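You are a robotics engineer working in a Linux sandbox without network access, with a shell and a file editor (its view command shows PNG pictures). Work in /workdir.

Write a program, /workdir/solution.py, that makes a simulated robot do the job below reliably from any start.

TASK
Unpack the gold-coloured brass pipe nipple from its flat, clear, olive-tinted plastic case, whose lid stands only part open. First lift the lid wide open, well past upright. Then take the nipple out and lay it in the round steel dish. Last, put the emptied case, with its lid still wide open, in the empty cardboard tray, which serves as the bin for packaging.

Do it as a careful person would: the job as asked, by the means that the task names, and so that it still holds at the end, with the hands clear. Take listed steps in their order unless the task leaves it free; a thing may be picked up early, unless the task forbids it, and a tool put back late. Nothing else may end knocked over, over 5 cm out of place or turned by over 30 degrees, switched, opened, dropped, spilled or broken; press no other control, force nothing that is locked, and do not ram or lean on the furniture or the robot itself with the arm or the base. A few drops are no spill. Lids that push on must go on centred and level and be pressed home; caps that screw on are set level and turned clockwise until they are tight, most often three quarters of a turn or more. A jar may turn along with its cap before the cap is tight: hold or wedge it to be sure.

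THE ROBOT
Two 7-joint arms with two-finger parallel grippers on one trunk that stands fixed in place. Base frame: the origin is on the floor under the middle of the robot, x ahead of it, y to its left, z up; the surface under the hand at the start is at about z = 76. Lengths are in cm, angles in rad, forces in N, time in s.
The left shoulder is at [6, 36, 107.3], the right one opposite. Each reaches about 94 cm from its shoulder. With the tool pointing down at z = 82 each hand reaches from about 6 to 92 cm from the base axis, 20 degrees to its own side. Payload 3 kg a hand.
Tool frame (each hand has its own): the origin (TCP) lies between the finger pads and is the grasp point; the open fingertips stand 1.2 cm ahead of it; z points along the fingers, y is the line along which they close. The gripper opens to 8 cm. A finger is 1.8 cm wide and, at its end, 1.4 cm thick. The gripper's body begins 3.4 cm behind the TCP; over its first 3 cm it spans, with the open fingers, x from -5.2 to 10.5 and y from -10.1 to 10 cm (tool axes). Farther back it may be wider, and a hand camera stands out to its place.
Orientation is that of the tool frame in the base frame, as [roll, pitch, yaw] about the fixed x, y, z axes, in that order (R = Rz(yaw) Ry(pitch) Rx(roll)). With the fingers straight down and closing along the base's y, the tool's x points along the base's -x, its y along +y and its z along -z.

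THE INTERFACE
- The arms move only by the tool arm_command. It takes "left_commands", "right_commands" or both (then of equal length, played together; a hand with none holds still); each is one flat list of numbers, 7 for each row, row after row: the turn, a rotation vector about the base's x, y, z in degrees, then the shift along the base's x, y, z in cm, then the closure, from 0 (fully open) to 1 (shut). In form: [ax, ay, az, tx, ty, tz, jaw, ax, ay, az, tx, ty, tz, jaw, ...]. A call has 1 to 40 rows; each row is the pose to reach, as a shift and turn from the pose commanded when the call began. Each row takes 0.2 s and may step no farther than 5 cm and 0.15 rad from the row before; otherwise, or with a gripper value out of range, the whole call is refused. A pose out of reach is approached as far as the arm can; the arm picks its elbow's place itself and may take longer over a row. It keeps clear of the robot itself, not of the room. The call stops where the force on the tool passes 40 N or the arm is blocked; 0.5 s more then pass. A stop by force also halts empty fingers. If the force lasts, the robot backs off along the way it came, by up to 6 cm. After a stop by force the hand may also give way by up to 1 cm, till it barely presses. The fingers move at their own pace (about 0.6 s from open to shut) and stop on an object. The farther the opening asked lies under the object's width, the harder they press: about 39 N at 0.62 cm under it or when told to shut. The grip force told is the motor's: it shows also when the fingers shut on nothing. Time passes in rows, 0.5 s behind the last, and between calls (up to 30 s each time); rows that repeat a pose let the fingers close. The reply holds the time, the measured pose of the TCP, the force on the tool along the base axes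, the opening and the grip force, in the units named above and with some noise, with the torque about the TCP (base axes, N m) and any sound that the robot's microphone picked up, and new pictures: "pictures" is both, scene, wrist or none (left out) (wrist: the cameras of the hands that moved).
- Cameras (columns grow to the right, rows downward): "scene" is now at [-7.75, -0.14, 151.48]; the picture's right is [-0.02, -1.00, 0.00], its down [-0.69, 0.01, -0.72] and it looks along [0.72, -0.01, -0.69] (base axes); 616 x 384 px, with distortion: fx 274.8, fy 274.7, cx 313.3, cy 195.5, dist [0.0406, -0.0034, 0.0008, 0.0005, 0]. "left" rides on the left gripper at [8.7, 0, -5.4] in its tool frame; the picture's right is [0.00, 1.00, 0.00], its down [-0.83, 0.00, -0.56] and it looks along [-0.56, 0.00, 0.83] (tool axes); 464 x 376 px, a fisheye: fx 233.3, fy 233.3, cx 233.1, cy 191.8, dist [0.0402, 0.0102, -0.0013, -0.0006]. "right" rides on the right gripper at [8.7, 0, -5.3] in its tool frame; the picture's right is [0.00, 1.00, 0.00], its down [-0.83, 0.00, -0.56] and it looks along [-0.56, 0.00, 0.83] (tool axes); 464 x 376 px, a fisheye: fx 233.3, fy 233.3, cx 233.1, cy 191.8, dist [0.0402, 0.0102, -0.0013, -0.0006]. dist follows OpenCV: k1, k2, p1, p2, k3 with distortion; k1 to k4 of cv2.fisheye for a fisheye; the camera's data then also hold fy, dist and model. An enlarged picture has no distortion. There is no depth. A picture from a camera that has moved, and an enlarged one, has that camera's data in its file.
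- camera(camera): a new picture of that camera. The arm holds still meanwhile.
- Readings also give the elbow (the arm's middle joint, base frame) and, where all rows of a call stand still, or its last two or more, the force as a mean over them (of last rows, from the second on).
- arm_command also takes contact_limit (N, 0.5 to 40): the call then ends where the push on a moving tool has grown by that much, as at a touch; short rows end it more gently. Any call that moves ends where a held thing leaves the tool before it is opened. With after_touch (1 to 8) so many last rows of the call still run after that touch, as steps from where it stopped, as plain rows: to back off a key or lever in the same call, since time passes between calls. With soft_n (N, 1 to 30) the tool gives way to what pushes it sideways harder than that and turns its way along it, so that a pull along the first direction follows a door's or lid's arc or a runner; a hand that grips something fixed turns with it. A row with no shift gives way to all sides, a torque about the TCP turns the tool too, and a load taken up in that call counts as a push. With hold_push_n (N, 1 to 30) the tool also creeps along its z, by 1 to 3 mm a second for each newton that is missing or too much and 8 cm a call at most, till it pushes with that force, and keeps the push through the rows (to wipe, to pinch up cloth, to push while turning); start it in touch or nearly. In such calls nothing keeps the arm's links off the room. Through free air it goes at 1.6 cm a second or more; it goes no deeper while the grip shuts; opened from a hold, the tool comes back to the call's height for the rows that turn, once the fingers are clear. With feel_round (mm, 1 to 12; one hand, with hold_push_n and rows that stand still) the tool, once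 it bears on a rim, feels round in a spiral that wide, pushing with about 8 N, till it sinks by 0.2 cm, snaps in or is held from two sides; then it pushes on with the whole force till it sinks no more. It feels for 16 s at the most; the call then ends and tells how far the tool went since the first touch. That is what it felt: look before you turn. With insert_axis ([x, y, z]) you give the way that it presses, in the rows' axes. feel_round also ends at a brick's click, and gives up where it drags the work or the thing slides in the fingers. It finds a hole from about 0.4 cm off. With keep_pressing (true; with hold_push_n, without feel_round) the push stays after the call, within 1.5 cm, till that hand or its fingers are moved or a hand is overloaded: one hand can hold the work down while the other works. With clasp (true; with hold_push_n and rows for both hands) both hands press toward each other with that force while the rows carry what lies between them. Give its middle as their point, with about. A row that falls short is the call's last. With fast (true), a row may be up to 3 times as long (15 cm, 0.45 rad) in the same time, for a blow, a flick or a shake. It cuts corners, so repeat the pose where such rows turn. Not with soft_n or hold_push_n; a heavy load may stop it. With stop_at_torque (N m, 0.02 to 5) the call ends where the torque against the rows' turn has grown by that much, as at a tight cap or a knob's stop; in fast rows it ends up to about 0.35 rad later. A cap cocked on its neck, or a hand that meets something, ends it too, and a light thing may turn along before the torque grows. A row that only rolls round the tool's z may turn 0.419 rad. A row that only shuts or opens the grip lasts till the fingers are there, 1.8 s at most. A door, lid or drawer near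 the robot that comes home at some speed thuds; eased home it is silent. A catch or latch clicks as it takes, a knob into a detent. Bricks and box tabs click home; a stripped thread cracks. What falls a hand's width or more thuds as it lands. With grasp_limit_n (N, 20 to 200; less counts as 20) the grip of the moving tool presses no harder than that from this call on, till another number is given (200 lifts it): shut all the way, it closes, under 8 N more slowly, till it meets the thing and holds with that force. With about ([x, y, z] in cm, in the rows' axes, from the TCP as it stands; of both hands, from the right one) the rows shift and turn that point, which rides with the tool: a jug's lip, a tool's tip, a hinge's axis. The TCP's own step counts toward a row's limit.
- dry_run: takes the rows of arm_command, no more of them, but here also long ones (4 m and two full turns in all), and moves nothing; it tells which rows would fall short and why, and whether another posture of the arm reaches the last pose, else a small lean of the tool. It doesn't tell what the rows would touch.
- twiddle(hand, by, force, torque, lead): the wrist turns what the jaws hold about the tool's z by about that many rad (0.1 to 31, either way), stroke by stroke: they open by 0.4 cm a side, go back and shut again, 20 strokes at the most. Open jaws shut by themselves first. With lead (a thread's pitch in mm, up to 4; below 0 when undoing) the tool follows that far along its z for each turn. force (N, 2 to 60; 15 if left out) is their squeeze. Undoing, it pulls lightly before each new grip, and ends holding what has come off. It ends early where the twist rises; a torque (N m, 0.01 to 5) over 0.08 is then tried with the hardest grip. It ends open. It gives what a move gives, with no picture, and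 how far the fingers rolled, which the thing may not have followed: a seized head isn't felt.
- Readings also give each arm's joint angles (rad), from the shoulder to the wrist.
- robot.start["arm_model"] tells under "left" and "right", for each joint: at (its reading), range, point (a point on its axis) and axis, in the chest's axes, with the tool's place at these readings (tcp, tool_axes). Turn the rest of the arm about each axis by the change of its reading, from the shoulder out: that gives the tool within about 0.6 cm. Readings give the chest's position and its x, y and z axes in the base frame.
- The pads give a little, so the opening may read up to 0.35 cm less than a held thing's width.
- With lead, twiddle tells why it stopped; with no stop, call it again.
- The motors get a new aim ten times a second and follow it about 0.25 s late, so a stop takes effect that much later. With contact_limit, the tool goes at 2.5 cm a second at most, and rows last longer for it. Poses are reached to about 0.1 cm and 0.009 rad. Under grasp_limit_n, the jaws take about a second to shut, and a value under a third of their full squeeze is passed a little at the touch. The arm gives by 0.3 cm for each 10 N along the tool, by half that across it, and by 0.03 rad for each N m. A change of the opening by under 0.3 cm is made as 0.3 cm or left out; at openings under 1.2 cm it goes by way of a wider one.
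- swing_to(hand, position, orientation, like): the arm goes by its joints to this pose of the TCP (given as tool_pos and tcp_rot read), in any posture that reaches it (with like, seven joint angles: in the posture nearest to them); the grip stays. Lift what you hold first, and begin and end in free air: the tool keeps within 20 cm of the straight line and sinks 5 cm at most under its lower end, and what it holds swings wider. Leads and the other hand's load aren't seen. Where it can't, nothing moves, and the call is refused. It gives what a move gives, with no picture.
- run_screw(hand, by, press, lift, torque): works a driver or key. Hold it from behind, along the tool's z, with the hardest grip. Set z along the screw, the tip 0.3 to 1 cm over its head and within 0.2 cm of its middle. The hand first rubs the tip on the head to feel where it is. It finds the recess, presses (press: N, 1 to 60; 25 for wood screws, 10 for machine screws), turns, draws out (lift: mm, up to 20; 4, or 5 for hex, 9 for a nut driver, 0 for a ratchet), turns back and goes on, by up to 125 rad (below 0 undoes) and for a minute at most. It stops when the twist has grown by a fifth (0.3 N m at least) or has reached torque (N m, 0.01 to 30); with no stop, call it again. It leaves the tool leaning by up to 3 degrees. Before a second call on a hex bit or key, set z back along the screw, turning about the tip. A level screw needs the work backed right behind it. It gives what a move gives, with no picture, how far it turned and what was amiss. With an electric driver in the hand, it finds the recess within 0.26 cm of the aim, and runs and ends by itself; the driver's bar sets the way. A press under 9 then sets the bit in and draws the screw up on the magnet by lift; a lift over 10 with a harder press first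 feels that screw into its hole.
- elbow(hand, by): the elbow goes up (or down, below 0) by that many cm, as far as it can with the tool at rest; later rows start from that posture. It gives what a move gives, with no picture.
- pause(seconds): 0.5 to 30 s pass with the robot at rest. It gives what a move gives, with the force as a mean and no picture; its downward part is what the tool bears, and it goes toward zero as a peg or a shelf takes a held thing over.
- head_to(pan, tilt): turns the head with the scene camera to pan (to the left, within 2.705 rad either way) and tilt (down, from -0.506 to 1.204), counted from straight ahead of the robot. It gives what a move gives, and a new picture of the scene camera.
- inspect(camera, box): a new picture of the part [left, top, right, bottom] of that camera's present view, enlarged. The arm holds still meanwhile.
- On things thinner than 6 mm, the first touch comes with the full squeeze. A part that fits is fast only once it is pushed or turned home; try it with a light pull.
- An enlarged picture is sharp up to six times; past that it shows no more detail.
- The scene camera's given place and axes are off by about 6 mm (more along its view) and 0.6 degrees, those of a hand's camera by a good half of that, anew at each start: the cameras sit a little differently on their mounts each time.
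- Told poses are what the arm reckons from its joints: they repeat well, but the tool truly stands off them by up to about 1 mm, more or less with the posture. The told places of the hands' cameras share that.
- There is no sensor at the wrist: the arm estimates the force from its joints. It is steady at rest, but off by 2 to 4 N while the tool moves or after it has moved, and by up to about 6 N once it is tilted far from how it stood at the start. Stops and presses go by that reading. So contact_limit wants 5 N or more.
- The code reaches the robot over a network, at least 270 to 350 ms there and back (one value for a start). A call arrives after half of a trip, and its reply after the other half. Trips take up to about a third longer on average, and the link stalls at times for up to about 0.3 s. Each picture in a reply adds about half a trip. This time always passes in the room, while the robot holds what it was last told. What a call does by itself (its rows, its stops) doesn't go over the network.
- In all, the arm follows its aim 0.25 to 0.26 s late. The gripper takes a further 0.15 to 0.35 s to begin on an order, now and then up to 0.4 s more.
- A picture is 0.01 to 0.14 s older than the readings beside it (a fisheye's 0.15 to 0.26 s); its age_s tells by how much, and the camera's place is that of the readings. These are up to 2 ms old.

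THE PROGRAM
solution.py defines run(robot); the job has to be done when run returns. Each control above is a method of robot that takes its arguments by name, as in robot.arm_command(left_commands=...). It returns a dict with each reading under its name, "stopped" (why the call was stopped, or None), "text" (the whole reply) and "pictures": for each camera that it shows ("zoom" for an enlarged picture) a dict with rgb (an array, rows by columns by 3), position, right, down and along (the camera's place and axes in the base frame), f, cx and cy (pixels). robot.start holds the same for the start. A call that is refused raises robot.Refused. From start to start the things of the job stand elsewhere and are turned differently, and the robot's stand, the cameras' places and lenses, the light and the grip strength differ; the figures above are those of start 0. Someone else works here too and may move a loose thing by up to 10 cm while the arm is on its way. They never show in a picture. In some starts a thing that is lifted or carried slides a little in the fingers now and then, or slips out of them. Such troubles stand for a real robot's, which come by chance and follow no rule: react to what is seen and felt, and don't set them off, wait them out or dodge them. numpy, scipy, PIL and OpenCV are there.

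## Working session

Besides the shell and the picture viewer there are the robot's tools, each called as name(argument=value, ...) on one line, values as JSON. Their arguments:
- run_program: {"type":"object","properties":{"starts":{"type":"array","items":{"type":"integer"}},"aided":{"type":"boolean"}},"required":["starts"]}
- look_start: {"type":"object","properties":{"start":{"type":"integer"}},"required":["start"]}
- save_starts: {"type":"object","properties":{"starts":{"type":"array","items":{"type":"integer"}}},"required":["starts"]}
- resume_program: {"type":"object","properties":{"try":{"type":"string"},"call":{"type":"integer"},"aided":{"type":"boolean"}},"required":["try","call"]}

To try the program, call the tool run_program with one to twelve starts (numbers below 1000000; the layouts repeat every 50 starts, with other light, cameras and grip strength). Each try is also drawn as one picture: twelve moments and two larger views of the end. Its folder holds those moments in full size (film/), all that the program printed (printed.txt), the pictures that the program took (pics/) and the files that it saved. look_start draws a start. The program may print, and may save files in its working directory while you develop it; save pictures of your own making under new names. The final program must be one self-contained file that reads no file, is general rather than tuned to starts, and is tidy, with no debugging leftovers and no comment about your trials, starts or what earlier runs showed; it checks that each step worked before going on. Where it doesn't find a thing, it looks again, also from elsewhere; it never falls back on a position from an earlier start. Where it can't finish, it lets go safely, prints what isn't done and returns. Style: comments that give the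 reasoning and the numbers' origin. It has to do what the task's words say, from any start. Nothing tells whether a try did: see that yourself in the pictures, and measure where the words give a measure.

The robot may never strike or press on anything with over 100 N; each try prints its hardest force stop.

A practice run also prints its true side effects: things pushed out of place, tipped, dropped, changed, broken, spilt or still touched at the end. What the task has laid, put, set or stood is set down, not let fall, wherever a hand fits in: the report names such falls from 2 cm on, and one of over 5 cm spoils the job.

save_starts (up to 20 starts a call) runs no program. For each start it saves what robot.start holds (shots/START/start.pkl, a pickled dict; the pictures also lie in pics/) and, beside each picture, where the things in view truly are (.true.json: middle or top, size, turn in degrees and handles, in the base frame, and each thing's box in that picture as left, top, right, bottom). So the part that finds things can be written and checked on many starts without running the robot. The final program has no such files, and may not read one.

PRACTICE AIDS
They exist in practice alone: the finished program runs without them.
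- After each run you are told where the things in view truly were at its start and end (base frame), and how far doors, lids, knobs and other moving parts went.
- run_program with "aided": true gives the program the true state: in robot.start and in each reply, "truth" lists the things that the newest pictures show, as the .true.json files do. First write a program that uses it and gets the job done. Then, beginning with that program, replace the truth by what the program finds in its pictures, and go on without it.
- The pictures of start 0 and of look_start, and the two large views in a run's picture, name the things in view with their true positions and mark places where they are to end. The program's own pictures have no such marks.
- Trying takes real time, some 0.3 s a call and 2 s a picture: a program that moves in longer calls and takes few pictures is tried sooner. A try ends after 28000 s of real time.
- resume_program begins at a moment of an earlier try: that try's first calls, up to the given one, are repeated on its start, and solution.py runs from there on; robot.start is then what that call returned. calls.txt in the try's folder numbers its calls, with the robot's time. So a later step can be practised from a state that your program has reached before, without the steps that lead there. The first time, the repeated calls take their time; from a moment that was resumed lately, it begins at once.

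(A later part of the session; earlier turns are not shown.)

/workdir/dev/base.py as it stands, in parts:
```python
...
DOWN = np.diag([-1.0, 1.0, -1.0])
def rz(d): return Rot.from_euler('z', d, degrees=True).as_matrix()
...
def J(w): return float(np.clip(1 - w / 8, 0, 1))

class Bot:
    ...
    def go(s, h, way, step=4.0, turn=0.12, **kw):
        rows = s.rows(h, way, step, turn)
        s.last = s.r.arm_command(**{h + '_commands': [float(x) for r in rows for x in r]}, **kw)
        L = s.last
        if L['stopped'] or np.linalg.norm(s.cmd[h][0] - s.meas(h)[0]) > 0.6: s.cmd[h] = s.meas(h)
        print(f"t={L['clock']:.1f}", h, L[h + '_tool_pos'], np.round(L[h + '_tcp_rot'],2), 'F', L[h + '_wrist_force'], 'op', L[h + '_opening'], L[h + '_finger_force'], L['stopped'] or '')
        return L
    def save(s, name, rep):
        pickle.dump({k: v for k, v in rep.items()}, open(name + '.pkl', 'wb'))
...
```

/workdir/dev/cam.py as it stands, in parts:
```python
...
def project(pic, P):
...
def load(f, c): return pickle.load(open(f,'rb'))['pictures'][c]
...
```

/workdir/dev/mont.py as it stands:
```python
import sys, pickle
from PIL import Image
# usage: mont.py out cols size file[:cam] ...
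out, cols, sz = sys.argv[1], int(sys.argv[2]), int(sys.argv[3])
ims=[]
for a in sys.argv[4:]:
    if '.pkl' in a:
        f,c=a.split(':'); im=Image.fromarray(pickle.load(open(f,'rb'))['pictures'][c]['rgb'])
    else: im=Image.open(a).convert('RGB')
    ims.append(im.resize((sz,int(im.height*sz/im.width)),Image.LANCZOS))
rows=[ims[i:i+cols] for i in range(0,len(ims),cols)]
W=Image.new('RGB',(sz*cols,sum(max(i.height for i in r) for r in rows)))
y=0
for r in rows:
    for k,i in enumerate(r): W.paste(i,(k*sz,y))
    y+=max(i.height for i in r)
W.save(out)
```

View /tmp/m.png

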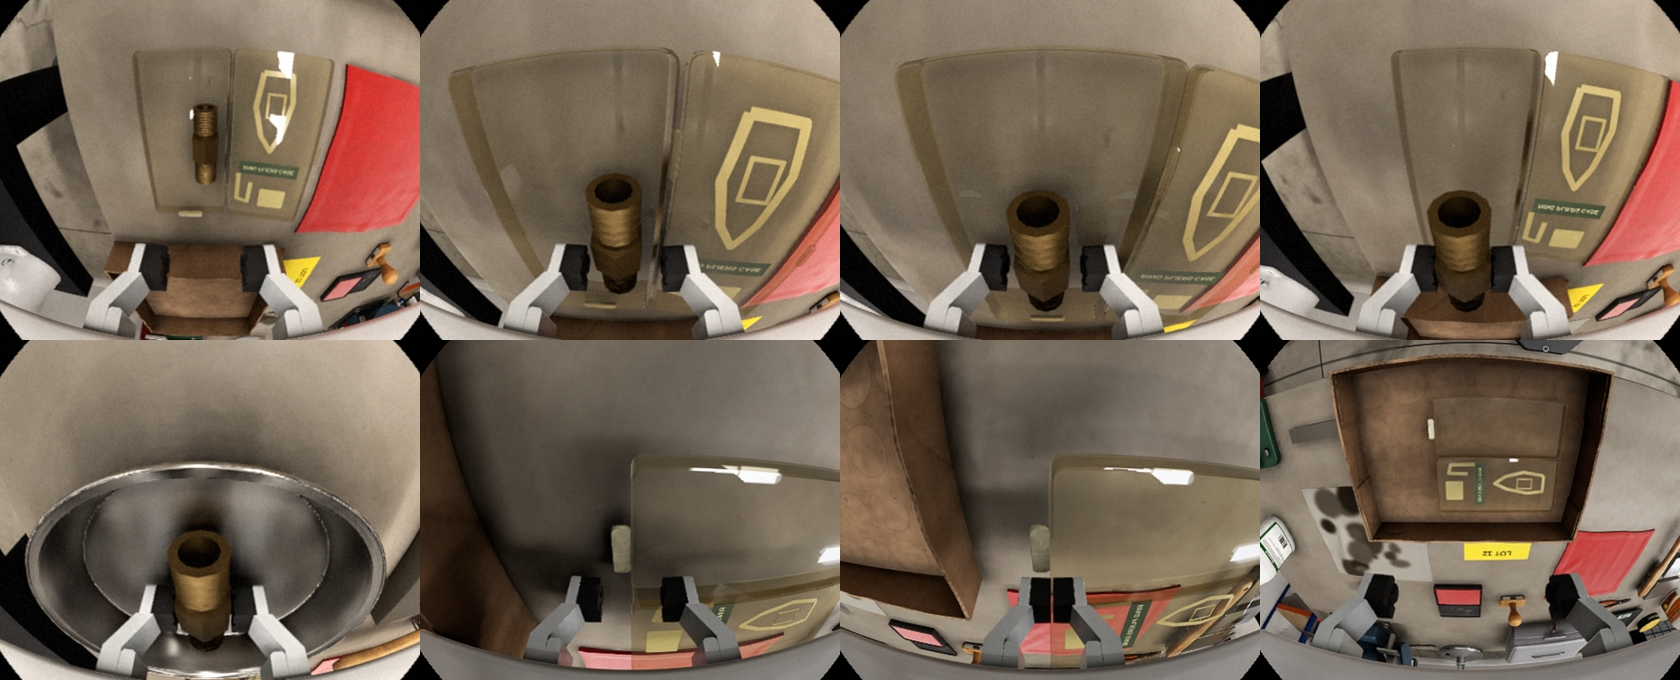

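```bash
cd /workdir; cp dev/base.py /tmp/b.py; cat /tmp/b.py dev/cam.py > solution.py; cat >> solution.py <<'E'

def run(robot):
    b = Bot(robot); K = {}; log = []
    def note(r, tag, keep=True):
        for t in r.get('truth', []):
            k = t['name'] + ('_top' if 'top' in t else '')
            if k in K and k in ('clear pliers case', 'pipe nipple', 'dish_top', 'sold tray_top'):
                a, c = np.array(K[k].get('centre', K[k].get('top'))), np.array(t.get('centre', t.get('top')))
                if np.linalg.norm(a - c) > 0.5: print('   MOVED', tag, k, a, '->', c, t.get('yaw'), t.get('tilt'))
            K[k] = t
        if keep:
            for c, p in r['pictures'].items(): log.append(dict(tag=tag, cam=c, pic=p, truth=dict(K), read={k: v for k, v in b.last.items() if k not in ('pictures', 'truth', 'text')}))
            pickle.dump(log, open('log.pkl', 'wb'))
        return r
    note(robot.start, 'start', False)
    b.go('right', [([50, -40, 106], DOWN, 0)]); b.go('left', [([52, 34, 104], DOWN, 1)])
    r = note(robot.head_to(pan=0.0, tilt=0.9), 'head'); sc = r['pictures']['scene']
    def zoom(tag, x0, x1, y0, y1):
        q = project(sc, [[x, y, z] for x in (x0, x1) for y in (y0, y1) for z in (76, 85)])
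        lo = np.clip(q.min(0), 0, [616, 384]); hi = np.clip(q.max(0), 0, [616, 384])
        return note(robot.inspect(camera='scene', box=[int(lo[0]), int(lo[1]), int(hi[0]), int(hi[1])]), tag)
    zoom('surveyL', 28, 75, -15, 70); zoom('surveyR', 28, 75, -65, 20)
    def case():
        p = np.array(K['clear pliers case lid']['pivot']); psi = (K['clear pliers case']['yaw'] % 360) - 180
        return (lambda a, c, z: np.r_[p[:2] + (rz(psi) @ [a, c, 0])[:2], z]), psi
    C, psi = case()
    note(b.go('left', [(C(-3, 0, 96), rz(psi) @ DOWN, 1)], pictures='wrist'), 'case_high')
    for i in range(3):
        C, psi = case(); p = C(-7, 0, 88.5)
        note(b.go('left', [(p, rz(psi) @ DOWN, 1)], pictures='wrist'), 'case_low')
        if np.linalg.norm(case()[0](-7, 0, 88.5) - p) < 0.5: break
    b.go('left', [(C(-6, 0, 84.5), None, 1)])
    b.go('left', [(C(x, 0, z), None, 1) for x, z in [(-1, 84.5), (1.1, 84.3), (3.1, 83.3), (4.6, 81.8), (5.4, 80.3), (5.6, 79.3)]], step=1.0)
    note(b.go('left', [(C(4, 0, 85), None, 1), (C(-2, 0, 94), None, 0)], pictures='wrist'), 'open_high')
    for att in range(3):
        for i in range(3):
            C, psi = case(); n = np.array(K['pipe nipple']['centre']); ph = K['pipe nipple']['yaw'] % 180 - 180; Y = rz(ph) @ DOWN
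            note(b.go('left', [([n[0], n[1], 84], Y, J(3.8))], pictures='wrist'), 'nipple_low')
            if np.linalg.norm(np.array(K['pipe nipple']['centre']) - n) < 0.5: break
        if att == 0:
            a = (rz(psi) @ [1, 0, 0]); off = (n - C(-4.1, 0, n[2])) @ a
            b.go('left', [(np.r_[n[:2], 80.5] + 0.2 * a, Y, None)])
            b.go('left', [(np.r_[n[:2], 78.85] + 0.2 * a, Y, None)], step=0.3, contact_limit=6)
            n = n - off * a
            b.go('left', [(np.r_[n[:2], 78.85] - 0.7 * a, Y, None), (np.r_[n[:2], 78.85], Y, None)], step=0.5)
        else: b.go('left', [(np.r_[n[:2], n[2] + 3], Y, None)])
        note(b.go('left', [(np.r_[n[:2], n[2] + 0.3], Y, None)], step=0.3, contact_limit=6, pictures='wrist'), 'astride')
        b.go('left', [(None, None, 1)])
        r = note(b.go('left', [(np.r_[n[:2], 84.5], Y, None)], step=2, pictures='wrist'), 'nipple_held')
        if r['left_opening'] < 1: continue
        for i in range(3):
            d = np.array(K['dish_top']['top'])
            r = note(b.go('left', [([d[0], d[1], 84.5], Y, None)], pictures='both'), 'over_dish')
            if r['left_opening'] < 1 or np.linalg.norm(np.array(K['dish_top']['top']) - d) < 0.5: break
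        if r['left_opening'] < 1 or r['stopped']:
            note(b.go('left', [(b.cmd['left'][0] + [0, 0, 10], Y, 0)], pictures='both'), 'lost'); continue
        b.go('left', [([d[0], d[1], 80.5], Y, None)])
        b.go('left', [([d[0], d[1], 78], Y, None)], step=0.2, contact_limit=6)
        b.go('left', [(None, None, J(4.5))])
        note(b.go('left', [([d[0], d[1], 92], Y, None)], pictures='wrist'), 'in_dish'); break
    b.go('left', [([52, 40, 104], DOWN, 0)])
    zoom('surveyL2', 28, 75, -15, 70)
    for att in range(3):
        C, psi = case(); Y = rz(psi) @ DOWN
        note(b.go('right', [(C(-2, 0, 94), Y, J(3))], pictures='wrist'), 'empty_high')
        for i in range(3):
            C, psi = case(); Y = rz(psi) @ DOWN; p = C(-2.2, 8.65, 86)
            note(b.go('right', [(p, Y, J(3))], pictures='wrist'), 'empty_low')
            if np.linalg.norm(case()[0](-2.2, 8.65, 86) - p) < 0.5: break
        z0 = K['clear pliers case']['centre'][2] - 76.7
        b.go('right', [(np.r_[p[:2], 80 + z0], Y, None)])
        b.go('right', [(np.r_[p[:2], 77.75 + z0], Y, None)], step=0.3, contact_limit=6)
        b.go('right', [(None, None, 1)])
        r = note(b.go('right', [(np.r_[p[:2], 85.5], Y, None)], step=2, pictures='wrist'), 'case_held')
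        if not r['stopped']:
            for i in range(3):
                t = np.array(K['sold tray_top']['top']); ty = K['sold tray_top']['yaw']; Y = rz(ty) @ DOWN; q = t + rz(ty) @ [-2.2 + 0.8, 8.65 - 3.5, 0]
                r = note(b.go('right', [(np.r_[q[:2], 85.5], Y, None)], step=3, pictures='both'), 'over_tray')
                if r['stopped'] or np.linalg.norm(np.array(K['sold tray_top']['top']) - t) < 0.5: break
        if r['stopped']:
            note(b.go('right', [(b.cmd['right'][0] + [0, 0, 10], Y, 0)], pictures='both'), 'lost'); continue
        b.go('right', [(np.r_[q[:2], 80], Y, None)], step=2)
        b.go('right', [(np.r_[q[:2], 77.6], Y, None)], step=0.2, contact_limit=6)
        b.go('right', [(None, None, J(2.5))])
        note(b.go('right', [(np.r_[q[:2], 88], Y, None), (np.r_[t[:2] + [-2, 0], 100], Y, 0)], pictures='wrist'), 'in_tray'); break
    b.go('right', [([50, -40, 106], DOWN, 0)])
    zoom('surveyR2', 28, 75, -65, 20)
E
sed -i 's/^        print(f"t={L\[.clock.\]:.1f}", h, L\[h + ._tool_pos.\], .*$/        if L["stopped"] and "as much as" not in L["stopped"]: print(L["clock"], h, L[h + "_tool_pos"], L[h + "_opening"], L["stopped"])/' solution.py; grep -n "as much" solution.py
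```

```text
34:        if L["stopped"] and "as much as" not in L["stopped"]: print(L["clock"], h, L[h + "_tool_pos"], L[h + "_opening"], L["stopped"])
```

run_program(starts=[1,2,3,4,5,6], aided=true)

```text
start 1: the program ran to its end; ended at 75 s after 37 calls; force stops 0; side effects: none; picture: runs/007_start1/film.png
truly, at the start (base frame, cm): clear pliers case lid middle [48.3, 0.0, 81.6], turned to 71.0 degrees (shut 0.0, open 170.0); pipe nipple middle [46.7, -0.1, 77.4], turned -90.0 degrees; dish top [41.3, 20.4, 77.4], turned -36.0 degrees; clear pliers case middle [44.8, -0.4, 76.7], turned -180.0 degrees; sold tray top [45.0, -33.0, 76.5], turned 0.0 degrees; steel bench block middle [62.0, 30.0, 77.1], turned -90.0 degrees; loose impact socket middle [61.0, 44.0, 78.8], turned -90.0 degrees; machinist riser block middle [73.0, 30.0, 77.1], turned -90.0 degrees; wire brush middle [70.0, 17.0, 78.0], turned 0.0 degrees; chrome socket middle [70.0, 44.0, 78.0], turned -90.0 degrees; steel parts dish middle [41.3, 20.4, 78.1], turned -36.0 degrees; spray bottle trigger middle [89.3, 42.0, 98.5], turned to -0.0 degrees (shut 0.0, open 20.0); greasy socket middle [78.0, 44.0, 78.5], turned -90.0 degrees; coin middle [58.0, -19.0, 76.1], turned -90.0 degrees; lot ticket middle [63.0, -28.0, 76.0], turned -90.0 degrees; lapping plate middle [85.0, 30.0, 76.7], turned -90.0 degrees
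truly, at the end (base frame, cm): clear pliers case lid middle [49.9, -36.5, 77.9], turned to 169.9 degrees (shut 0.0, open 170.0); pipe nipple middle [41.3, 20.4, 78.6], turned -89.0 degrees; dish top [41.3, 20.4, 77.4], turned -36.0 degrees; clear pliers case middle [41.6, -36.9, 77.2], turned 180.0 degrees; sold tray top [45.0, -33.0, 76.5], turned 0.0 degrees; loose impact socket middle [61.0, 44.0, 78.8], turned -90.0 degrees; sold tray middle [45.0, -33.0, 78.8], turned 0.0 degrees; steel bench block middle [62.0, 30.0, 77.1], turned -90.0 degrees; chrome socket middle [70.0, 44.0, 78.0], turned -90.0 degrees; lot ticket middle [63.0, -28.0, 76.0], turned -90.0 degrees; oily rag middle [61.9, -53.3, 76.1], its own corners [[50.1, -41.3, 76.1], [50.0, -65.1, 76.1], [73.3, -65.6, 76.1], [74.0, -41.6, 76.1]], 100% lying open; steel parts dish middle [41.3, 20.4, 78.1], turned -36.0 degrees; steel flat bar middle [40.0, -57.0, 76.4], turned -90.0 degrees; machinist riser block middle [73.0, 30.0, 77.1], turned -90.0 degrees; pliers handle middle [70.6, 55.3, 77.0], turned to 0.8 degrees (shut 0.0, open 32.0); greasy socket middle [78.0, 44.0, 78.5], turned -90.0 degrees
truly, parts that move: clear pliers case lid turns from 0 (shut) to 170 (open) degrees: 71 at the start, 71 to 170 on the way, 169.9 at the end; spray bottle trigger turns from 0 (shut) to 20 (open) degrees: -0 at the start, -0 to -0 on the way, -0 at the end; oil sprayer trigger turns from 0 (shut) to 20 (open) degrees: -0 at the start, -0 to -0 on the way, -0 at the end; pliers handle turns from 0 (shut) to 32 (open) degrees: 1.2 at the start, 0.8 to 1.2 on the way, 0.8 at the end
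   MOVED astride pipe nipple [46.7 -0.1 77.4] -> [44.9 -0.1 77.4] -89.0 60
   MOVED nipple_held pipe nipple [44.9 -0.1 77.4] -> [44.8  0.  84.1] -89.0 60
   MOVED over_dish pipe nipple [44.8  0.  84.1] -> [41.3 20.4 84.1] -89.0 60
   MOVED in_dish pipe nipple [41.3 20.4 84.1] -> [41.3 20.4 78.6] -89.0 60
   MOVED case_held clear pliers case [44.8 -0.4 76.7] -> [44.7 -0.4 84.2] 180.0 1
   MOVED over_tray clear pliers case [44.7 -0.4 84.2] -> [ 41.7 -36.9  83.9] 180.0 4
   MOVED in_tray clear pliers case [ 41.7 -36.9  83.9] -> [ 41.6 -36.9  77.2] 180.0 0

start 2: the program ran to its end; ended at 96 s after 47 calls; force stops 0; side effects: none; picture: runs/007_start2/film.png
truly, at the start (base frame, cm): clear pliers case lid middle [53.3, 5.0, 81.6], turned to 71.0 degrees (shut 0.0, open 170.0); pipe nipple middle [51.7, 4.9, 77.4], turned -90.0 degrees; dish top [47.5, 41.6, 77.4], turned -92.0 degrees; clear pliers case middle [49.8, 4.6, 76.7], turned -180.0 degrees; sold tray top [50.0, -28.0, 76.5], turned 0.0 degrees; coin middle [63.0, -14.0, 76.1], turned -90.0 degrees; lot ticket middle [68.0, -23.0, 76.0], turned -90.0 degrees; rubber stamp middle [86.0, -18.0, 79.9], turned -90.0 degrees; microfibre cloth middle [76.2, 1.8, 76.3], its own corners [[64.8, 13.6, 76.3], [64.3, -8.8, 76.3], [86.9, -9.5, 76.3], [87.4, 12.9, 76.4]], 100% lying open; steel parts dish middle [47.5, 41.6, 78.1], turned -92.0 degrees; sold tray middle [50.0, -28.0, 78.9], turned 0.0 degrees; ink pad middle [87.0, -31.0, 76.8], turned -90.0 degrees; steel bench block middle [67.0, 35.0, 77.1], turned -90.0 degrees; cash box key middle [98.9, -4.2, 79.6], turned to 0.0 degrees (shut 0.0, open 90.0); loose impact socket middle [66.0, 49.0, 78.8], turned -90.0 degrees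; oily rag middle [67.0, -48.3, 76.1], its own corners [[55.1, -36.3, 76.1], [55.0, -60.1, 76.1], [78.4, -60.6, 76.1], [79.0, -36.6, 76.1]], 100% lying open
truly, at the end (base frame, cm): clear pliers case lid middle [58.3, 5.9, 77.4], turned to 170.0 degrees (shut 0.0, open 170.0); pipe nipple middle [47.5, 41.6, 78.6], turned -88.0 degrees; dish top [47.5, 41.6, 77.4], turned -92.0 degrees; clear pliers case middle [50.0, 5.7, 76.7], turned 179.0 degrees; sold tray top [50.0, -28.0, 76.5], turned 0.0 degrees; steel parts dish middle [47.5, 41.6, 78.1], turned -92.0 degrees; loose impact socket middle [66.0, 49.0, 78.8], turned -90.0 degrees; sold tray middle [50.0, -28.0, 78.9], turned 0.0 degrees; steel bench block middle [67.0, 35.0, 77.1], turned -90.0 degrees; steel flat bar middle [45.0, -52.0, 76.4], turned -90.0 degrees; oily rag middle [67.0, -48.3, 76.1], its own corners [[55.1, -36.3, 76.1], [55.0, -60.1, 76.1], [78.4, -60.6, 76.1], [79.0, -36.6, 76.1]], 100% lying open; chrome socket middle [75.0, 49.0, 78.0], turned -90.0 degrees; oil sprayer trigger middle [62.3, -73.0, 98.5], turned to -0.0 degrees (shut 0.0, open 20.0); machinist riser block middle [78.0, 35.0, 77.1], turned -90.0 degrees; lot ticket middle [68.0, -23.0, 76.0], turned -90.0 degrees; vice jaw middle [37.6, -71.0, 83.0], slid to 0.0 (shut 0.0, open 8.0)
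truly, parts that move: clear pliers case lid turns from 0 (shut) to 170 (open) degrees: 71 at the start, 71 to 170 on the way, 170 at the end; cash box key turns from 0 (shut) to 90 (open) degrees: 0 at the start, 0 to 0 on the way, 0 at the end; oil sprayer trigger turns from 0 (shut) to 20 (open) degrees: -0 at the start, -0 to -0 on the way, -0 at the end; vice jaw slides from 0 (shut) to 80 (open) mm: 0 at the start, 0 to 0 on the way, 0 at the end; pliers handle turns from 0 (shut) to 32 (open) degrees: 1.2 at the start, 0.8 to 1.2 on the way, 0.8 at the end; pliers handle turns from 0 (shut) to 32 (open) degrees: 0.8 at the start, 0.8 to 0.8 on the way, 0.8 at the end; pliers handle turns from 0 (shut) to 32 (open) degrees: 1.2 at the start, 1.2 to 1.2 on the way, 1.2 at the end
   MOVED astride pipe nipple [51.7  4.9 77.4] -> [49.9  4.9 77.4] -88.0 60
   MOVED nipple_held pipe nipple [49.9  4.9 77.4] -> [49.8  5.  84.2] -88.0 60
   MOVED over_dish pipe nipple [49.8  5.  84.2] -> [47.6 41.5 84.1] -88.0 60
   MOVED in_dish pipe nipple [47.6 41.5 84.1] -> [47.5 41.6 78.6] -88.0 60
63.3 right [51.69, 13.6, 85.48] 0.0 stopped in row 4 (right hand): the held thing left the tool; the commanded pose is now the measured one
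76.9 right [51.71, 13.67, 85.33] 0.0 stopped in row 4 (right hand): the held thing left the tool; the commanded pose is now the measured one
89.9 right [51.9, 13.96, 85.39] 0.0 stopped in row 4 (right hand): the held thing left the tool; the commanded pose is now the measured one
   MOVED case_held clear pliers case [49.9  5.  76.7] -> [50.   5.7 76.7] 179.0 0

start 3: the program ran to its end; ended at 78 s after 37 calls; force stops 0; side effects: none; picture: runs/007_start3/film.png
truly, at the start (base frame, cm): clear pliers case lid middle [48.3, 5.0, 81.6], turned to 71.0 degrees (shut 0.0, open 170.0); pipe nipple middle [46.7, 4.9, 77.4], turned -90.0 degrees; dish top [43.0, 50.5, 77.4], turned -103.0 degrees; clear pliers case middle [44.8, 4.6, 76.7], turned -180.0 degrees; sold tray top [45.0, -28.0, 76.5], turned 0.0 degrees; lot ticket middle [63.0, -23.0, 76.0], turned -90.0 degrees; sold tray middle [45.0, -28.0, 78.9], turned 0.0 degrees; rubber stamp middle [81.0, -18.0, 79.9], turned -90.0 degrees; steel bench block middle [62.0, 35.0, 77.1], turned -90.0 degrees; steel parts dish middle [43.0, 50.5, 78.1], turned -103.0 degrees; loose impact socket middle [61.0, 49.0, 78.8], turned -90.0 degrees; ink pad middle [82.0, -31.0, 76.8], turned -90.0 degrees; microfibre cloth middle [71.2, 1.8, 76.3], its own corners [[59.8, 13.6, 76.3], [59.3, -8.9, 76.3], [81.9, -9.5, 76.3], [82.4, 12.9, 76.4]], 100% lying open; oily rag middle [61.9, -48.3, 76.1], its own corners [[50.1, -36.3, 76.1], [50.0, -60.1, 76.1], [73.3, -60.6, 76.1], [74.0, -36.6, 76.1]], 100% lying open; machinist riser block middle [73.0, 35.0, 77.1], turned -90.0 degrees; chrome socket middle [70.0, 49.0, 78.0], turned -90.0 degrees
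truly, at the end (base frame, cm): clear pliers case lid middle [49.9, -31.4, 77.9], turned to 170.0 degrees (shut 0.0, open 170.0); pipe nipple middle [43.0, 50.5, 78.6], turned -88.0 degrees; dish top [43.0, 50.5, 77.4], turned -103.0 degrees; clear pliers case middle [41.7, -31.8, 77.2], turned -180.0 degrees; sold tray top [45.0, -28.0, 76.5], turned 0.0 degrees; loose impact socket middle [61.0, 49.0, 78.8], turned -90.0 degrees; steel bench block middle [62.0, 35.0, 77.1], turned -90.0 degrees; steel parts dish middle [43.0, 50.5, 78.1], turned -103.0 degrees; sold tray middle [45.0, -28.0, 78.8], turned 0.0 degrees; chrome socket middle [70.0, 49.0, 78.0], turned -90.0 degrees; oily rag middle [61.9, -48.3, 76.1], its own corners [[50.1, -36.3, 76.1], [50.0, -60.1, 76.1], [73.3, -60.6, 76.1], [74.0, -36.6, 76.1]], 100% lying open; steel flat bar middle [40.0, -52.0, 76.4], turned -90.0 degrees; machinist riser block middle [73.0, 35.0, 77.1], turned -90.0 degrees; oil sprayer trigger middle [57.3, -73.0, 98.5], turned to -0.0 degrees (shut 0.0, open 20.0); lot ticket middle [63.0, -23.0, 76.0], turned -90.0 degrees; greasy socket middle [78.0, 49.0, 78.5], turned -90.0 degrees
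truly, parts that move: clear pliers case lid turns from 0 (shut) to 170 (open) degrees: 71 at the start, 71 to 170 on the way, 170 at the end; oil sprayer trigger turns from 0 (shut) to 20 (open) degrees: -0 at the start, -0 to -0 on the way, -0 at the end; vice jaw slides from 0 (shut) to 80 (open) mm: 0 at the start, 0 to 0 on the way, 0 at the end; pliers handle turns from 0 (shut) to 32 (open) degrees: 1.2 at the start, 0.8 to 1.2 on the way, 0.8 at the end; spray bottle trigger turns from 0 (shut) to 20 (open) degrees: -0 at the start, -0 to -0 on the way, -0 at the end
   MOVED astride pipe nipple [46.7  4.9 77.4] -> [44.9  4.9 77.4] -88.0 60
   MOVED nipple_held pipe nipple [44.9  4.9 77.4] -> [44.8  4.9 84.2] -88.0 60
   MOVED over_dish pipe nipple [44.8  4.9 84.2] -> [43.  50.5 84.2] -88.0 60
   MOVED in_dish pipe nipple [43.  50.5 84.2] -> [43.  50.5 78.6] -88.0 60
   MOVED case_held clear pliers case [44.8  4.6 76.7] -> [44.8  4.7 84.3] -180.0 1
   MOVED over_tray clear pliers case [44.8  4.7 84.3] -> [ 41.7 -31.8  84.3] -180.0 1
   MOVED in_tray clear pliers case [ 41.7 -31.8  84.3] -> [ 41.7 -31.8  77.2] -180.0 0

start 4: the program ran to its end; ended at 75 s after 37 calls; force stops 0; side effects: none; picture: runs/007_start4/film.png
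truly, at the start (base frame, cm): clear pliers case lid middle [58.3, -5.0, 81.6], turned to 71.0 degrees (shut 0.0, open 170.0); pipe nipple middle [56.7, -5.1, 77.4], turned -90.0 degrees; dish top [56.2, 29.7, 77.4], turned 87.0 degrees; clear pliers case middle [54.8, -5.4, 76.7], turned -180.0 degrees; sold tray top [55.0, -38.0, 76.5], turned 0.0 degrees; steel parts dish middle [56.2, 29.7, 78.1], turned 87.0 degrees; sold tray middle [55.0, -38.0, 78.9], turned 0.0 degrees; steel bench block middle [72.0, 25.0, 77.1], turned -90.0 degrees; loose impact socket middle [71.0, 39.0, 78.8], turned -90.0 degrees; lot ticket middle [73.0, -33.0, 76.0], turned -90.0 degrees
truly, at the end (base frame, cm): clear pliers case lid middle [59.9, -41.4, 77.9], turned to 169.8 degrees (shut 0.0, open 170.0); pipe nipple middle [56.4, 29.7, 78.6], turned -90.0 degrees; dish top [56.2, 29.7, 77.4], turned 87.0 degrees; clear pliers case middle [51.6, -41.8, 77.2], turned 180.0 degrees; sold tray top [55.0, -38.0, 76.5], turned 0.0 degrees; steel parts dish middle [56.2, 29.7, 78.1], turned 87.0 degrees; sold tray middle [55.0, -38.0, 78.8], turned 0.0 degrees; loose impact socket middle [71.0, 39.0, 78.8], turned -90.0 degrees; steel bench block middle [72.0, 25.0, 77.1], turned -90.0 degrees; steel flat bar middle [50.0, -62.0, 76.4], turned -90.0 degrees; chrome socket middle [80.0, 39.0, 78.0], turned -90.0 degrees; lot ticket middle [73.0, -33.0, 76.0], turned -90.0 degrees; flat screwdriver middle [79.5, 59.0, 77.6], turned 0.0 degrees; pliers handle middle [80.6, 50.3, 77.0], turned to 0.8 degrees (shut 0.0, open 32.0); combination pliers middle [79.4, 52.6, 76.9], turned 0.0 degrees; oily rag middle [71.9, -58.3, 76.1], its own corners [[60.1, -46.3, 76.1], [60.0,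 -70.1, 76.1], [83.3, -70.6, 76.1], [84.0, -46.6, 76.1]], 100% lying open
truly, parts that move: clear pliers case lid turns from 0 (shut) to 170 (open) degrees: 71 at the start, 71 to 170 on the way, 169.8 at the end; pliers handle turns from 0 (shut) to 32 (open) degrees: 0.8 at the start, 0.8 to 1.2 on the way, 0.8 at the end
   MOVED astride pipe nipple [56.7 -5.1 77.4] -> [54.9 -5.1 77.4] -89.0 60
   MOVED nipple_held pipe nipple [54.9 -5.1 77.4] -> [54.7 -5.1 84.1] -89.0 55
   MOVED over_dish pipe nipple [54.7 -5.1 84.1] -> [56.2 29.7 84.2] -89.0 51
   MOVED in_dish pipe nipple [56.2 29.7 84.2] -> [56.4 29.7 78.6] -90.0 60
   MOVED case_held clear pliers case [54.8 -5.4 76.7] -> [54.8 -5.4 84.3] 180.0 1
   MOVED over_tray clear pliers case [54.8 -5.4 84.3] -> [ 51.7 -41.8  83.8] 180.0 4
   MOVED in_tray clear pliers case [ 51.7 -41.8  83.8] -> [ 51.6 -41.8  77.2] 180.0 0

start 5: the program ran to its end; ended at 75 s after 37 calls; force stops 0; side effects: none; picture: runs/007_start5/film.png
truly, at the start (base frame, cm): clear pliers case lid middle [53.3, 0.0, 81.6], turned to 71.0 degrees (shut 0.0, open 170.0); pipe nipple middle [51.7, -0.1, 77.4], turned -90.0 degrees; dish top [45.1, 27.4, 77.4], turned -13.0 degrees; clear pliers case middle [49.8, -0.4, 76.7], turned -180.0 degrees; sold tray top [50.0, -33.0, 76.5], turned 0.0 degrees; sold tray middle [50.0, -33.0, 78.9], turned 0.0 degrees; steel parts dish middle [45.1, 27.4, 78.1], turned -13.0 degrees; lot ticket middle [68.0, -28.0, 76.0], turned -90.0 degrees; steel bench block middle [67.0, 30.0, 77.1], turned -90.0 degrees; loose impact socket middle [66.0, 44.0, 78.8], turned -90.0 degrees; oily rag middle [66.9, -53.3, 76.1], its own corners [[55.1, -41.3, 76.1], [55.0, -65.1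, 76.1], [78.3, -65.6, 76.1], [79.0, -41.6, 76.1]], 100% lying open; rubber stamp middle [86.0, -23.0, 79.9], turned -90.0 degrees; microfibre cloth middle [76.2, -3.2, 76.3], its own corners [[64.8, 8.6, 76.3], [64.3, -13.9, 76.3], [86.9, -14.5, 76.3], [87.4, 7.9, 76.4]], 100% lying open; steel flat bar middle [45.0, -57.0, 76.4], turned -90.0 degrees; ink pad middle [87.0, -36.0, 76.8], turned -90.0 degrees; wire brush middle [75.0, 17.0, 78.0], turned 0.0 degrees
truly, at the end (base frame, cm): clear pliers case lid middle [54.9, -36.4, 77.9], turned to 169.7 degrees (shut 0.0, open 170.0); pipe nipple middle [45.0, 27.4, 78.6], turned -88.0 degrees; dish top [45.1, 27.4, 77.4], turned -13.0 degrees; clear pliers case middle [46.7, -36.8, 77.2], turned 180.0 degrees; sold tray top [50.0, -33.0, 76.5], turned 0.0 degrees; loose impact socket middle [66.0, 44.0, 78.8], turned -90.0 degrees; sold tray middle [50.0, -33.0, 78.8], turned 0.0 degrees; steel parts dish middle [45.1, 27.4, 78.1], turned -13.0 degrees; steel bench block middle [67.0, 30.0, 77.1], turned -90.0 degrees; steel flat bar middle [45.0, -57.0, 76.4], turned -90.0 degrees; chrome socket middle [75.0, 44.0, 78.0], turned -90.0 degrees; oily rag middle [66.9, -53.3, 76.1], its own corners [[55.1, -41.3, 76.1], [55.0, -65.1, 76.1], [78.3, -65.6, 76.1], [79.0, -41.6, 76.1]], 100% lying open; lot ticket middle [68.0, -28.0, 76.0], turned -90.0 degrees; machinist riser block middle [78.0, 30.0, 77.1], turned -90.0 degrees; pliers handle middle [75.6, 55.3, 77.0], turned to 0.8 degrees (shut 0.0, open 32.0); combination pliers middle [74.4, 57.6, 76.9], turned 0.0 degrees
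truly, parts that move: clear pliers case lid turns from 0 (shut) to 170 (open) degrees: 71 at the start, 71 to 170 on the way, 169.7 at the end; oil sprayer trigger turns from 0 (shut) to 20 (open) degrees: -0 at the start, -0 to -0 on the way, -0 at the end; vice jaw slides from 0 (shut) to 80 (open) mm: 0 at the start, 0 to 0 on the way, 0 at the end; pliers handle turns from 0 (shut) to 32 (open) degrees: 1.2 at the start, 0.8 to 1.2 on the way, 0.8 at the end
   MOVED astride pipe nipple [51.7 -0.1 77.4] -> [49.8 -0.1 77.4] -88.0 60
   MOVED nipple_held pipe nipple [49.8 -0.1 77.4] -> [49.8 -0.1 84.1] -88.0 60
   MOVED over_dish pipe nipple [49.8 -0.1 84.1] -> [45.1 27.4 84.1] -88.0 60
   MOVED in_dish pipe nipple [45.1 27.4 84.1] -> [45.  27.4 78.6] -88.0 60
   MOVED case_held clear pliers case [49.8 -0.4 76.7] -> [49.7 -0.3 84.3] 180.0 1
   MOVED over_tray clear pliers case [49.7 -0.3 84.3] -> [ 46.7 -36.7  84.1] 180.0 2
   MOVED in_tray clear pliers case [ 46.7 -36.7  84.1] -> [ 46.7 -36.8  77.2] 180.0 0

start 6: the program ran to its end; ended at 77 s after 37 calls; force stops 0; side effects: none; picture: runs/007_start6/film.png
truly, at the start (base frame, cm): clear pliers case lid middle [53.3, -5.0, 81.6], turned to 71.0 degrees (shut 0.0, open 170.0); pipe nipple middle [51.7, -5.1, 77.4], turned -90.0 degrees; dish top [50.6, 44.8, 77.4], turned -20.0 degrees; clear pliers case middle [49.8, -5.4, 76.7], turned -180.0 degrees; sold tray top [50.0, -38.0, 76.5], turned 0.0 degrees; loose impact socket middle [66.0, 39.0, 78.8], turned -90.0 degrees; steel bench block middle [67.0, 25.0, 77.1], turned -90.0 degrees; sold tray middle [50.0, -38.0, 78.9], turned 0.0 degrees; coin middle [63.0, -24.0, 76.1], turned -90.0 degrees; chrome socket middle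 [75.0, 39.0, 78.0], turned -90.0 degrees; spray bottle trigger middle [94.3, 37.0, 98.5], turned to -0.0 degrees (shut 0.0, open 20.0); machinist riser block middle [78.0, 25.0, 77.1], turned -90.0 degrees; steel parts dish middle [50.6, 44.8, 78.1], turned -20.0 degrees; lot ticket middle [68.0, -33.0, 76.0], turned -90.0 degrees; greasy socket middle [83.0, 39.0, 78.5], turned -90.0 degrees; wire brush middle [75.0, 12.0, 78.0], turned 0.0 degrees
truly, at the end (base frame, cm): clear pliers case lid middle [54.9, -41.5, 77.9], turned to 170.0 degrees (shut 0.0, open 170.0); pipe nipple middle [50.6, 44.8, 78.6], turned -89.0 degrees; dish top [50.6, 44.8, 77.4], turned -20.0 degrees; clear pliers case middle [46.7, -41.8, 77.2], turned 180.0 degrees; sold tray top [50.0, -38.0, 76.5], turned 0.0 degrees; steel parts dish middle [50.6, 44.8, 78.1], turned -20.0 degrees; loose impact socket middle [66.0, 39.0, 78.8], turned -90.0 degrees; sold tray middle [50.0, -38.0, 78.8], turned 0.0 degrees; steel bench block middle [67.0, 25.0, 77.1], turned -90.0 degrees; chrome socket middle [75.0, 39.0, 78.0], turned -90.0 degrees; lot ticket middle [68.0, -33.0, 76.0], turned -90.0 degrees; flat screwdriver middle [74.5, 59.0, 77.6], turned 0.0 degrees; steel flat bar middle [45.0, -62.0, 76.4], turned -90.0 degrees; pliers handle middle [75.6, 50.3, 77.0], turned to 0.8 degrees (shut 0.0, open 32.0); combination pliers middle [74.4, 52.6, 76.9], turned 0.0 degrees; oily rag middle [66.9, -58.3, 76.1], its own corners [[55.1, -46.3, 76.1], [55.0, -70.1, 76.1], [78.3, -70.6, 76.1], [79.0, -46.6, 76.1]], 100% lying open
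truly, parts that move: clear pliers case lid turns from 0 (shut) to 170 (open) degrees: 71 at the start, 71 to 170 on the way, 170 at the end; spray bottle trigger turns from 0 (shut) to 20 (open) degrees: -0 at the start, -0 to -0 on the way, -0 at the end; pliers handle turns from 0 (shut) to 32 (open) degrees: 0.8 at the start, 0.8 to 1.2 on the way, 0.8 at the end
   MOVED astride pipe nipple [51.7 -5.1 77.4] -> [49.8 -5.1 77.4] -89.0 60
   MOVED nipple_held pipe nipple [49.8 -5.1 77.4] -> [49.8 -5.1 84.1] -89.0 60
   MOVED over_dish pipe nipple [49.8 -5.1 84.1] -> [50.6 44.8 84.2] -89.0 60
   MOVED in_dish pipe nipple [50.6 44.8 84.2] -> [50.6 44.8 78.6] -89.0 60
   MOVED case_held clear pliers case [49.8 -5.4 76.7] -> [49.7 -5.3 84.4] 180.0 1
   MOVED over_tray clear pliers case [49.7 -5.3 84.4] -> [ 46.7 -41.8  84.3] 180.0 1
   MOVED in_tray clear pliers case [ 46.7 -41.8  84.3] -> [ 46.7 -41.8  77.2] 180.0 0
```

```bash
cd /workdir; cat > /tmp/t.py <<'E'
import pickle
from PIL import Image
for s in range(1,7):
    L=pickle.load(open(f'runs/007_start{s}/log.pkl','rb'))
    for e in L:
        if e['tag'] in('case_held','nipple_held','over_tray') and e['cam']!='scene':
            h=e['cam']; r=e['read']; print(s,e['tag'],r[h+'_tool_pos'],r[h+'_opening'],r[h+'_finger_force'],e['truth']['clear pliers case']['centre'],e['truth']['clear pliers case']['tilt'])
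L=pickle.load(open(f'runs/007_start2/log.pkl','rb'))
k=0
for e in L:
    if e['tag'] in('case_held','empty_low'): Image.fromarray(e['pic']['rgb']).save(f'/tmp/o{k}.png'); k+=1
E
python /tmp/t.py; python dev/mont.py /tmp/m.png 3 420 /tmp/o[0-5].png; grep -c . runs/007_start2/calls.txt; sed -n 22,34p runs/007_start2/calls.txt
```

```text
1 nipple_held [44.78, -0.03, 84.45] 2.57 21.8 [44.8, -0.4, 76.7] 0
1 case_held [46.66, 8.6, 85.45] 0.16 22.0 [44.7, -0.4, 84.2] 1
1 over_tray [43.65, -27.89, 85.55] 0.16 22.3 [41.7, -36.9, 83.9] 4
2 nipple_held [49.77, 4.95, 84.51] 2.58 20.0 [49.8, 4.6, 76.7] 0
2 case_held [51.69, 13.6, 85.48] 0.0 15.8 [49.9, 4.8, 76.7] 0
2 case_held [51.71, 13.67, 85.33] 0.0 15.2 [49.9, 5.0, 76.7] 0
2 case_held [51.9, 13.96, 85.39] 0.0 15.8 [50.0, 5.7, 76.7] 0
3 nipple_held [44.82, 4.97, 84.48] 2.52 43.2 [44.8, 4.6, 76.7] 0
3 case_held [46.65, 13.71, 85.42] 0.14 43.4 [44.8, 4.7, 84.3] 1
3 over_tray [43.61, -22.84, 85.48] 0.14 43.1 [41.7, -31.8, 84.3] 1
4 nipple_held [54.75, -5.05, 84.49] 2.56 26.6 [54.8, -5.4, 76.7] 0
4 case_held [56.66, 3.59, 85.49] 0.16 26.9 [54.8, -5.4, 84.3] 1
4 over_tray [53.59, -32.79, 85.47] 0.12 27.6 [51.7, -41.8, 83.8] 4
5 nipple_held [49.78, -0.07, 84.5] 2.58 20.1 [49.8, -0.4, 76.7] 0
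5 case_held [51.61, 8.63, 85.5] 0.17 19.7 [49.7, -0.3, 84.3] 1
5 over_tray [48.56, -27.81, 85.47] 0.17 19.6 [46.7, -36.7, 84.1] 2
6 nipple_held [49.81, -5.06, 84.45] 2.55 41.0 [49.8, -5.4, 76.7] 0
6 case_held [51.67, 3.66, 85.54] 0.13 41.4 [49.7, -5.3, 84.4] 1
6 over_tray [48.58, -32.79, 85.56] 0.13 40.9 [46.7, -41.8, 84.3] 1
47
22 45.5 s arm_command
23 49.3 s arm_command
24 49.6 s inspect
25 53.8 s arm_command
26 56.2 s arm_command
27 57.6 s arm_command
28 60.0 s arm_command
29 61.6 s arm_command
30 63.3 s arm_command
31 64.9 s arm_command
32 67.5 s arm_command
33 69.1 s arm_command
34 71.2 s arm_command
```

View /tmp/m.png

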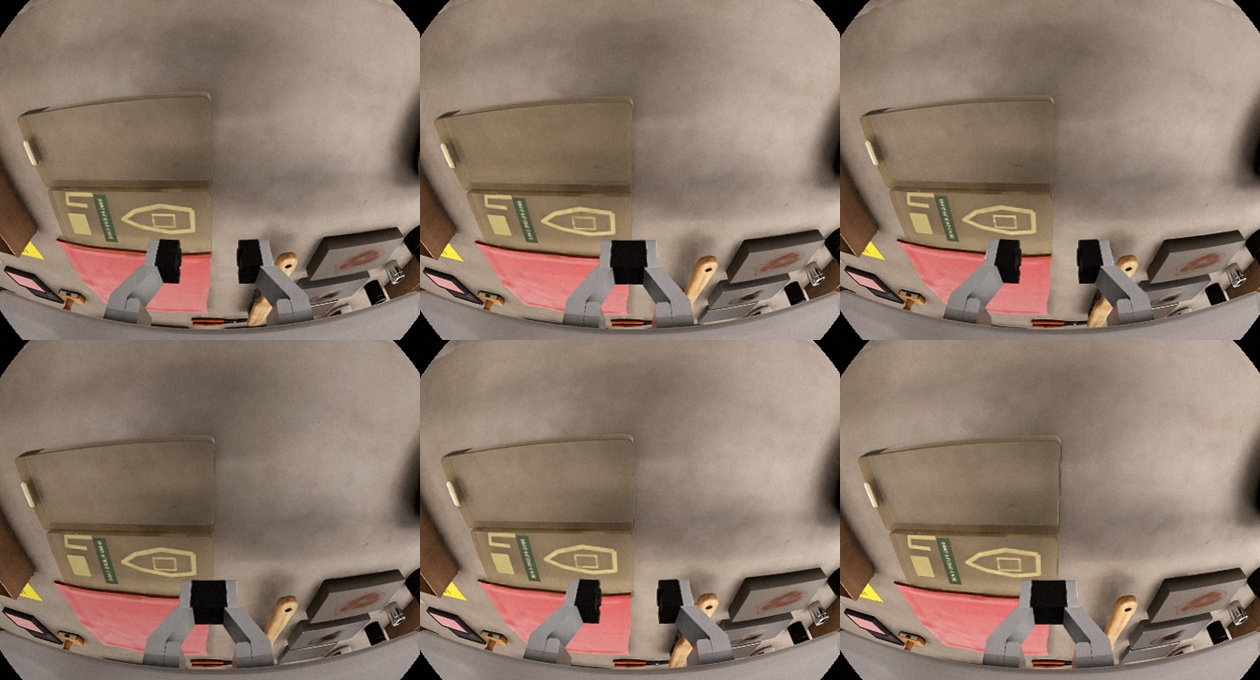

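```bash
cd /workdir; cp solution.py dev/collect1.py; cat dev/base.py > solution.py; sed -i 's/^        print(f"t={L\[.clock.\]:.1f}", h, L\[h + ._tool_pos.\], .*$/        pass/' solution.py; cat >> solution.py <<'E'

def run(robot):
    b = Bot(robot); K = {}
    def note(r, tag=None):
        for t in r.get('truth', []): K[t['name'] + ('_top' if 'top' in t else '')] = t
        c = K['clear pliers case']
        if tag: print(tag, r['right_tool_pos'][2], 'op', r['right_opening'], r['right_finger_force'], 'F', r['right_wrist_force'][2], c['centre'], 'tilt', c['tilt'], 'lid', K['clear pliers case lid']['now'], (r['stopped'] or '')[:60])
    def case():
        p = np.array(K['clear pliers case lid']['pivot']); psi = (K['clear pliers case']['yaw'] % 360) - 180
        return (lambda a, c, z: np.r_[p[:2] + (rz(psi) @ [a, c, 0])[:2], z]), psi
    note(b.go('right', [([50, 0, 95], DOWN, J(3))], pictures='wrist'))
    for name, a, c, yaw, z, j0, j1 in [('deep', -2.2, 8.65, 0, 77.3, J(3), 1), ('front', -8.05, 0, 90, 77.3, J(3), 1), ('hinge', 0.05, 0, 90, 78.0, J(1.8), 1), ('spread', -4.1, 0, 90, 77.6, J(3), J(6))]:
        C, psi = case(); Y = rz(psi + yaw) @ DOWN
        b.go('right', [(C(a, c, 88), Y, j0), (C(a, c, 80), Y, j0)])
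        note(b.go('right', [(C(a, c, z), Y, j0)], step=0.15, contact_limit=6, pictures='wrist'), name + ' down')
        z = b.cmd['right'][0][2]
        note(b.go('right', [(None, None, j1)], pictures='wrist'), '  shut')
        note(b.go('right', [(C(a, c, z + 2), Y, None)], step=0.5, pictures='wrist'), '  up2')
        note(b.go('right', [(C(a, c, z + 5), Y, None), (C(a, c, z + 2), Y, None)] * 3, step=3, pictures='wrist'), '  shake')
        note(b.go('right', [(C(a, c + 6, z + 3), Y, None), (C(a, c, z + 3), Y, None)] * 3, step=3, pictures='wrist'), '  shake2')
        b.go('right', [(C(a, c, z + 0.1), Y, None)], step=0.5)
        b.go('right', [(None, None, j0)])
        note(b.go('right', [(C(a, c, 88), Y, j0)], pictures='wrist'), '  left')
E
```

```text
(no output)
```

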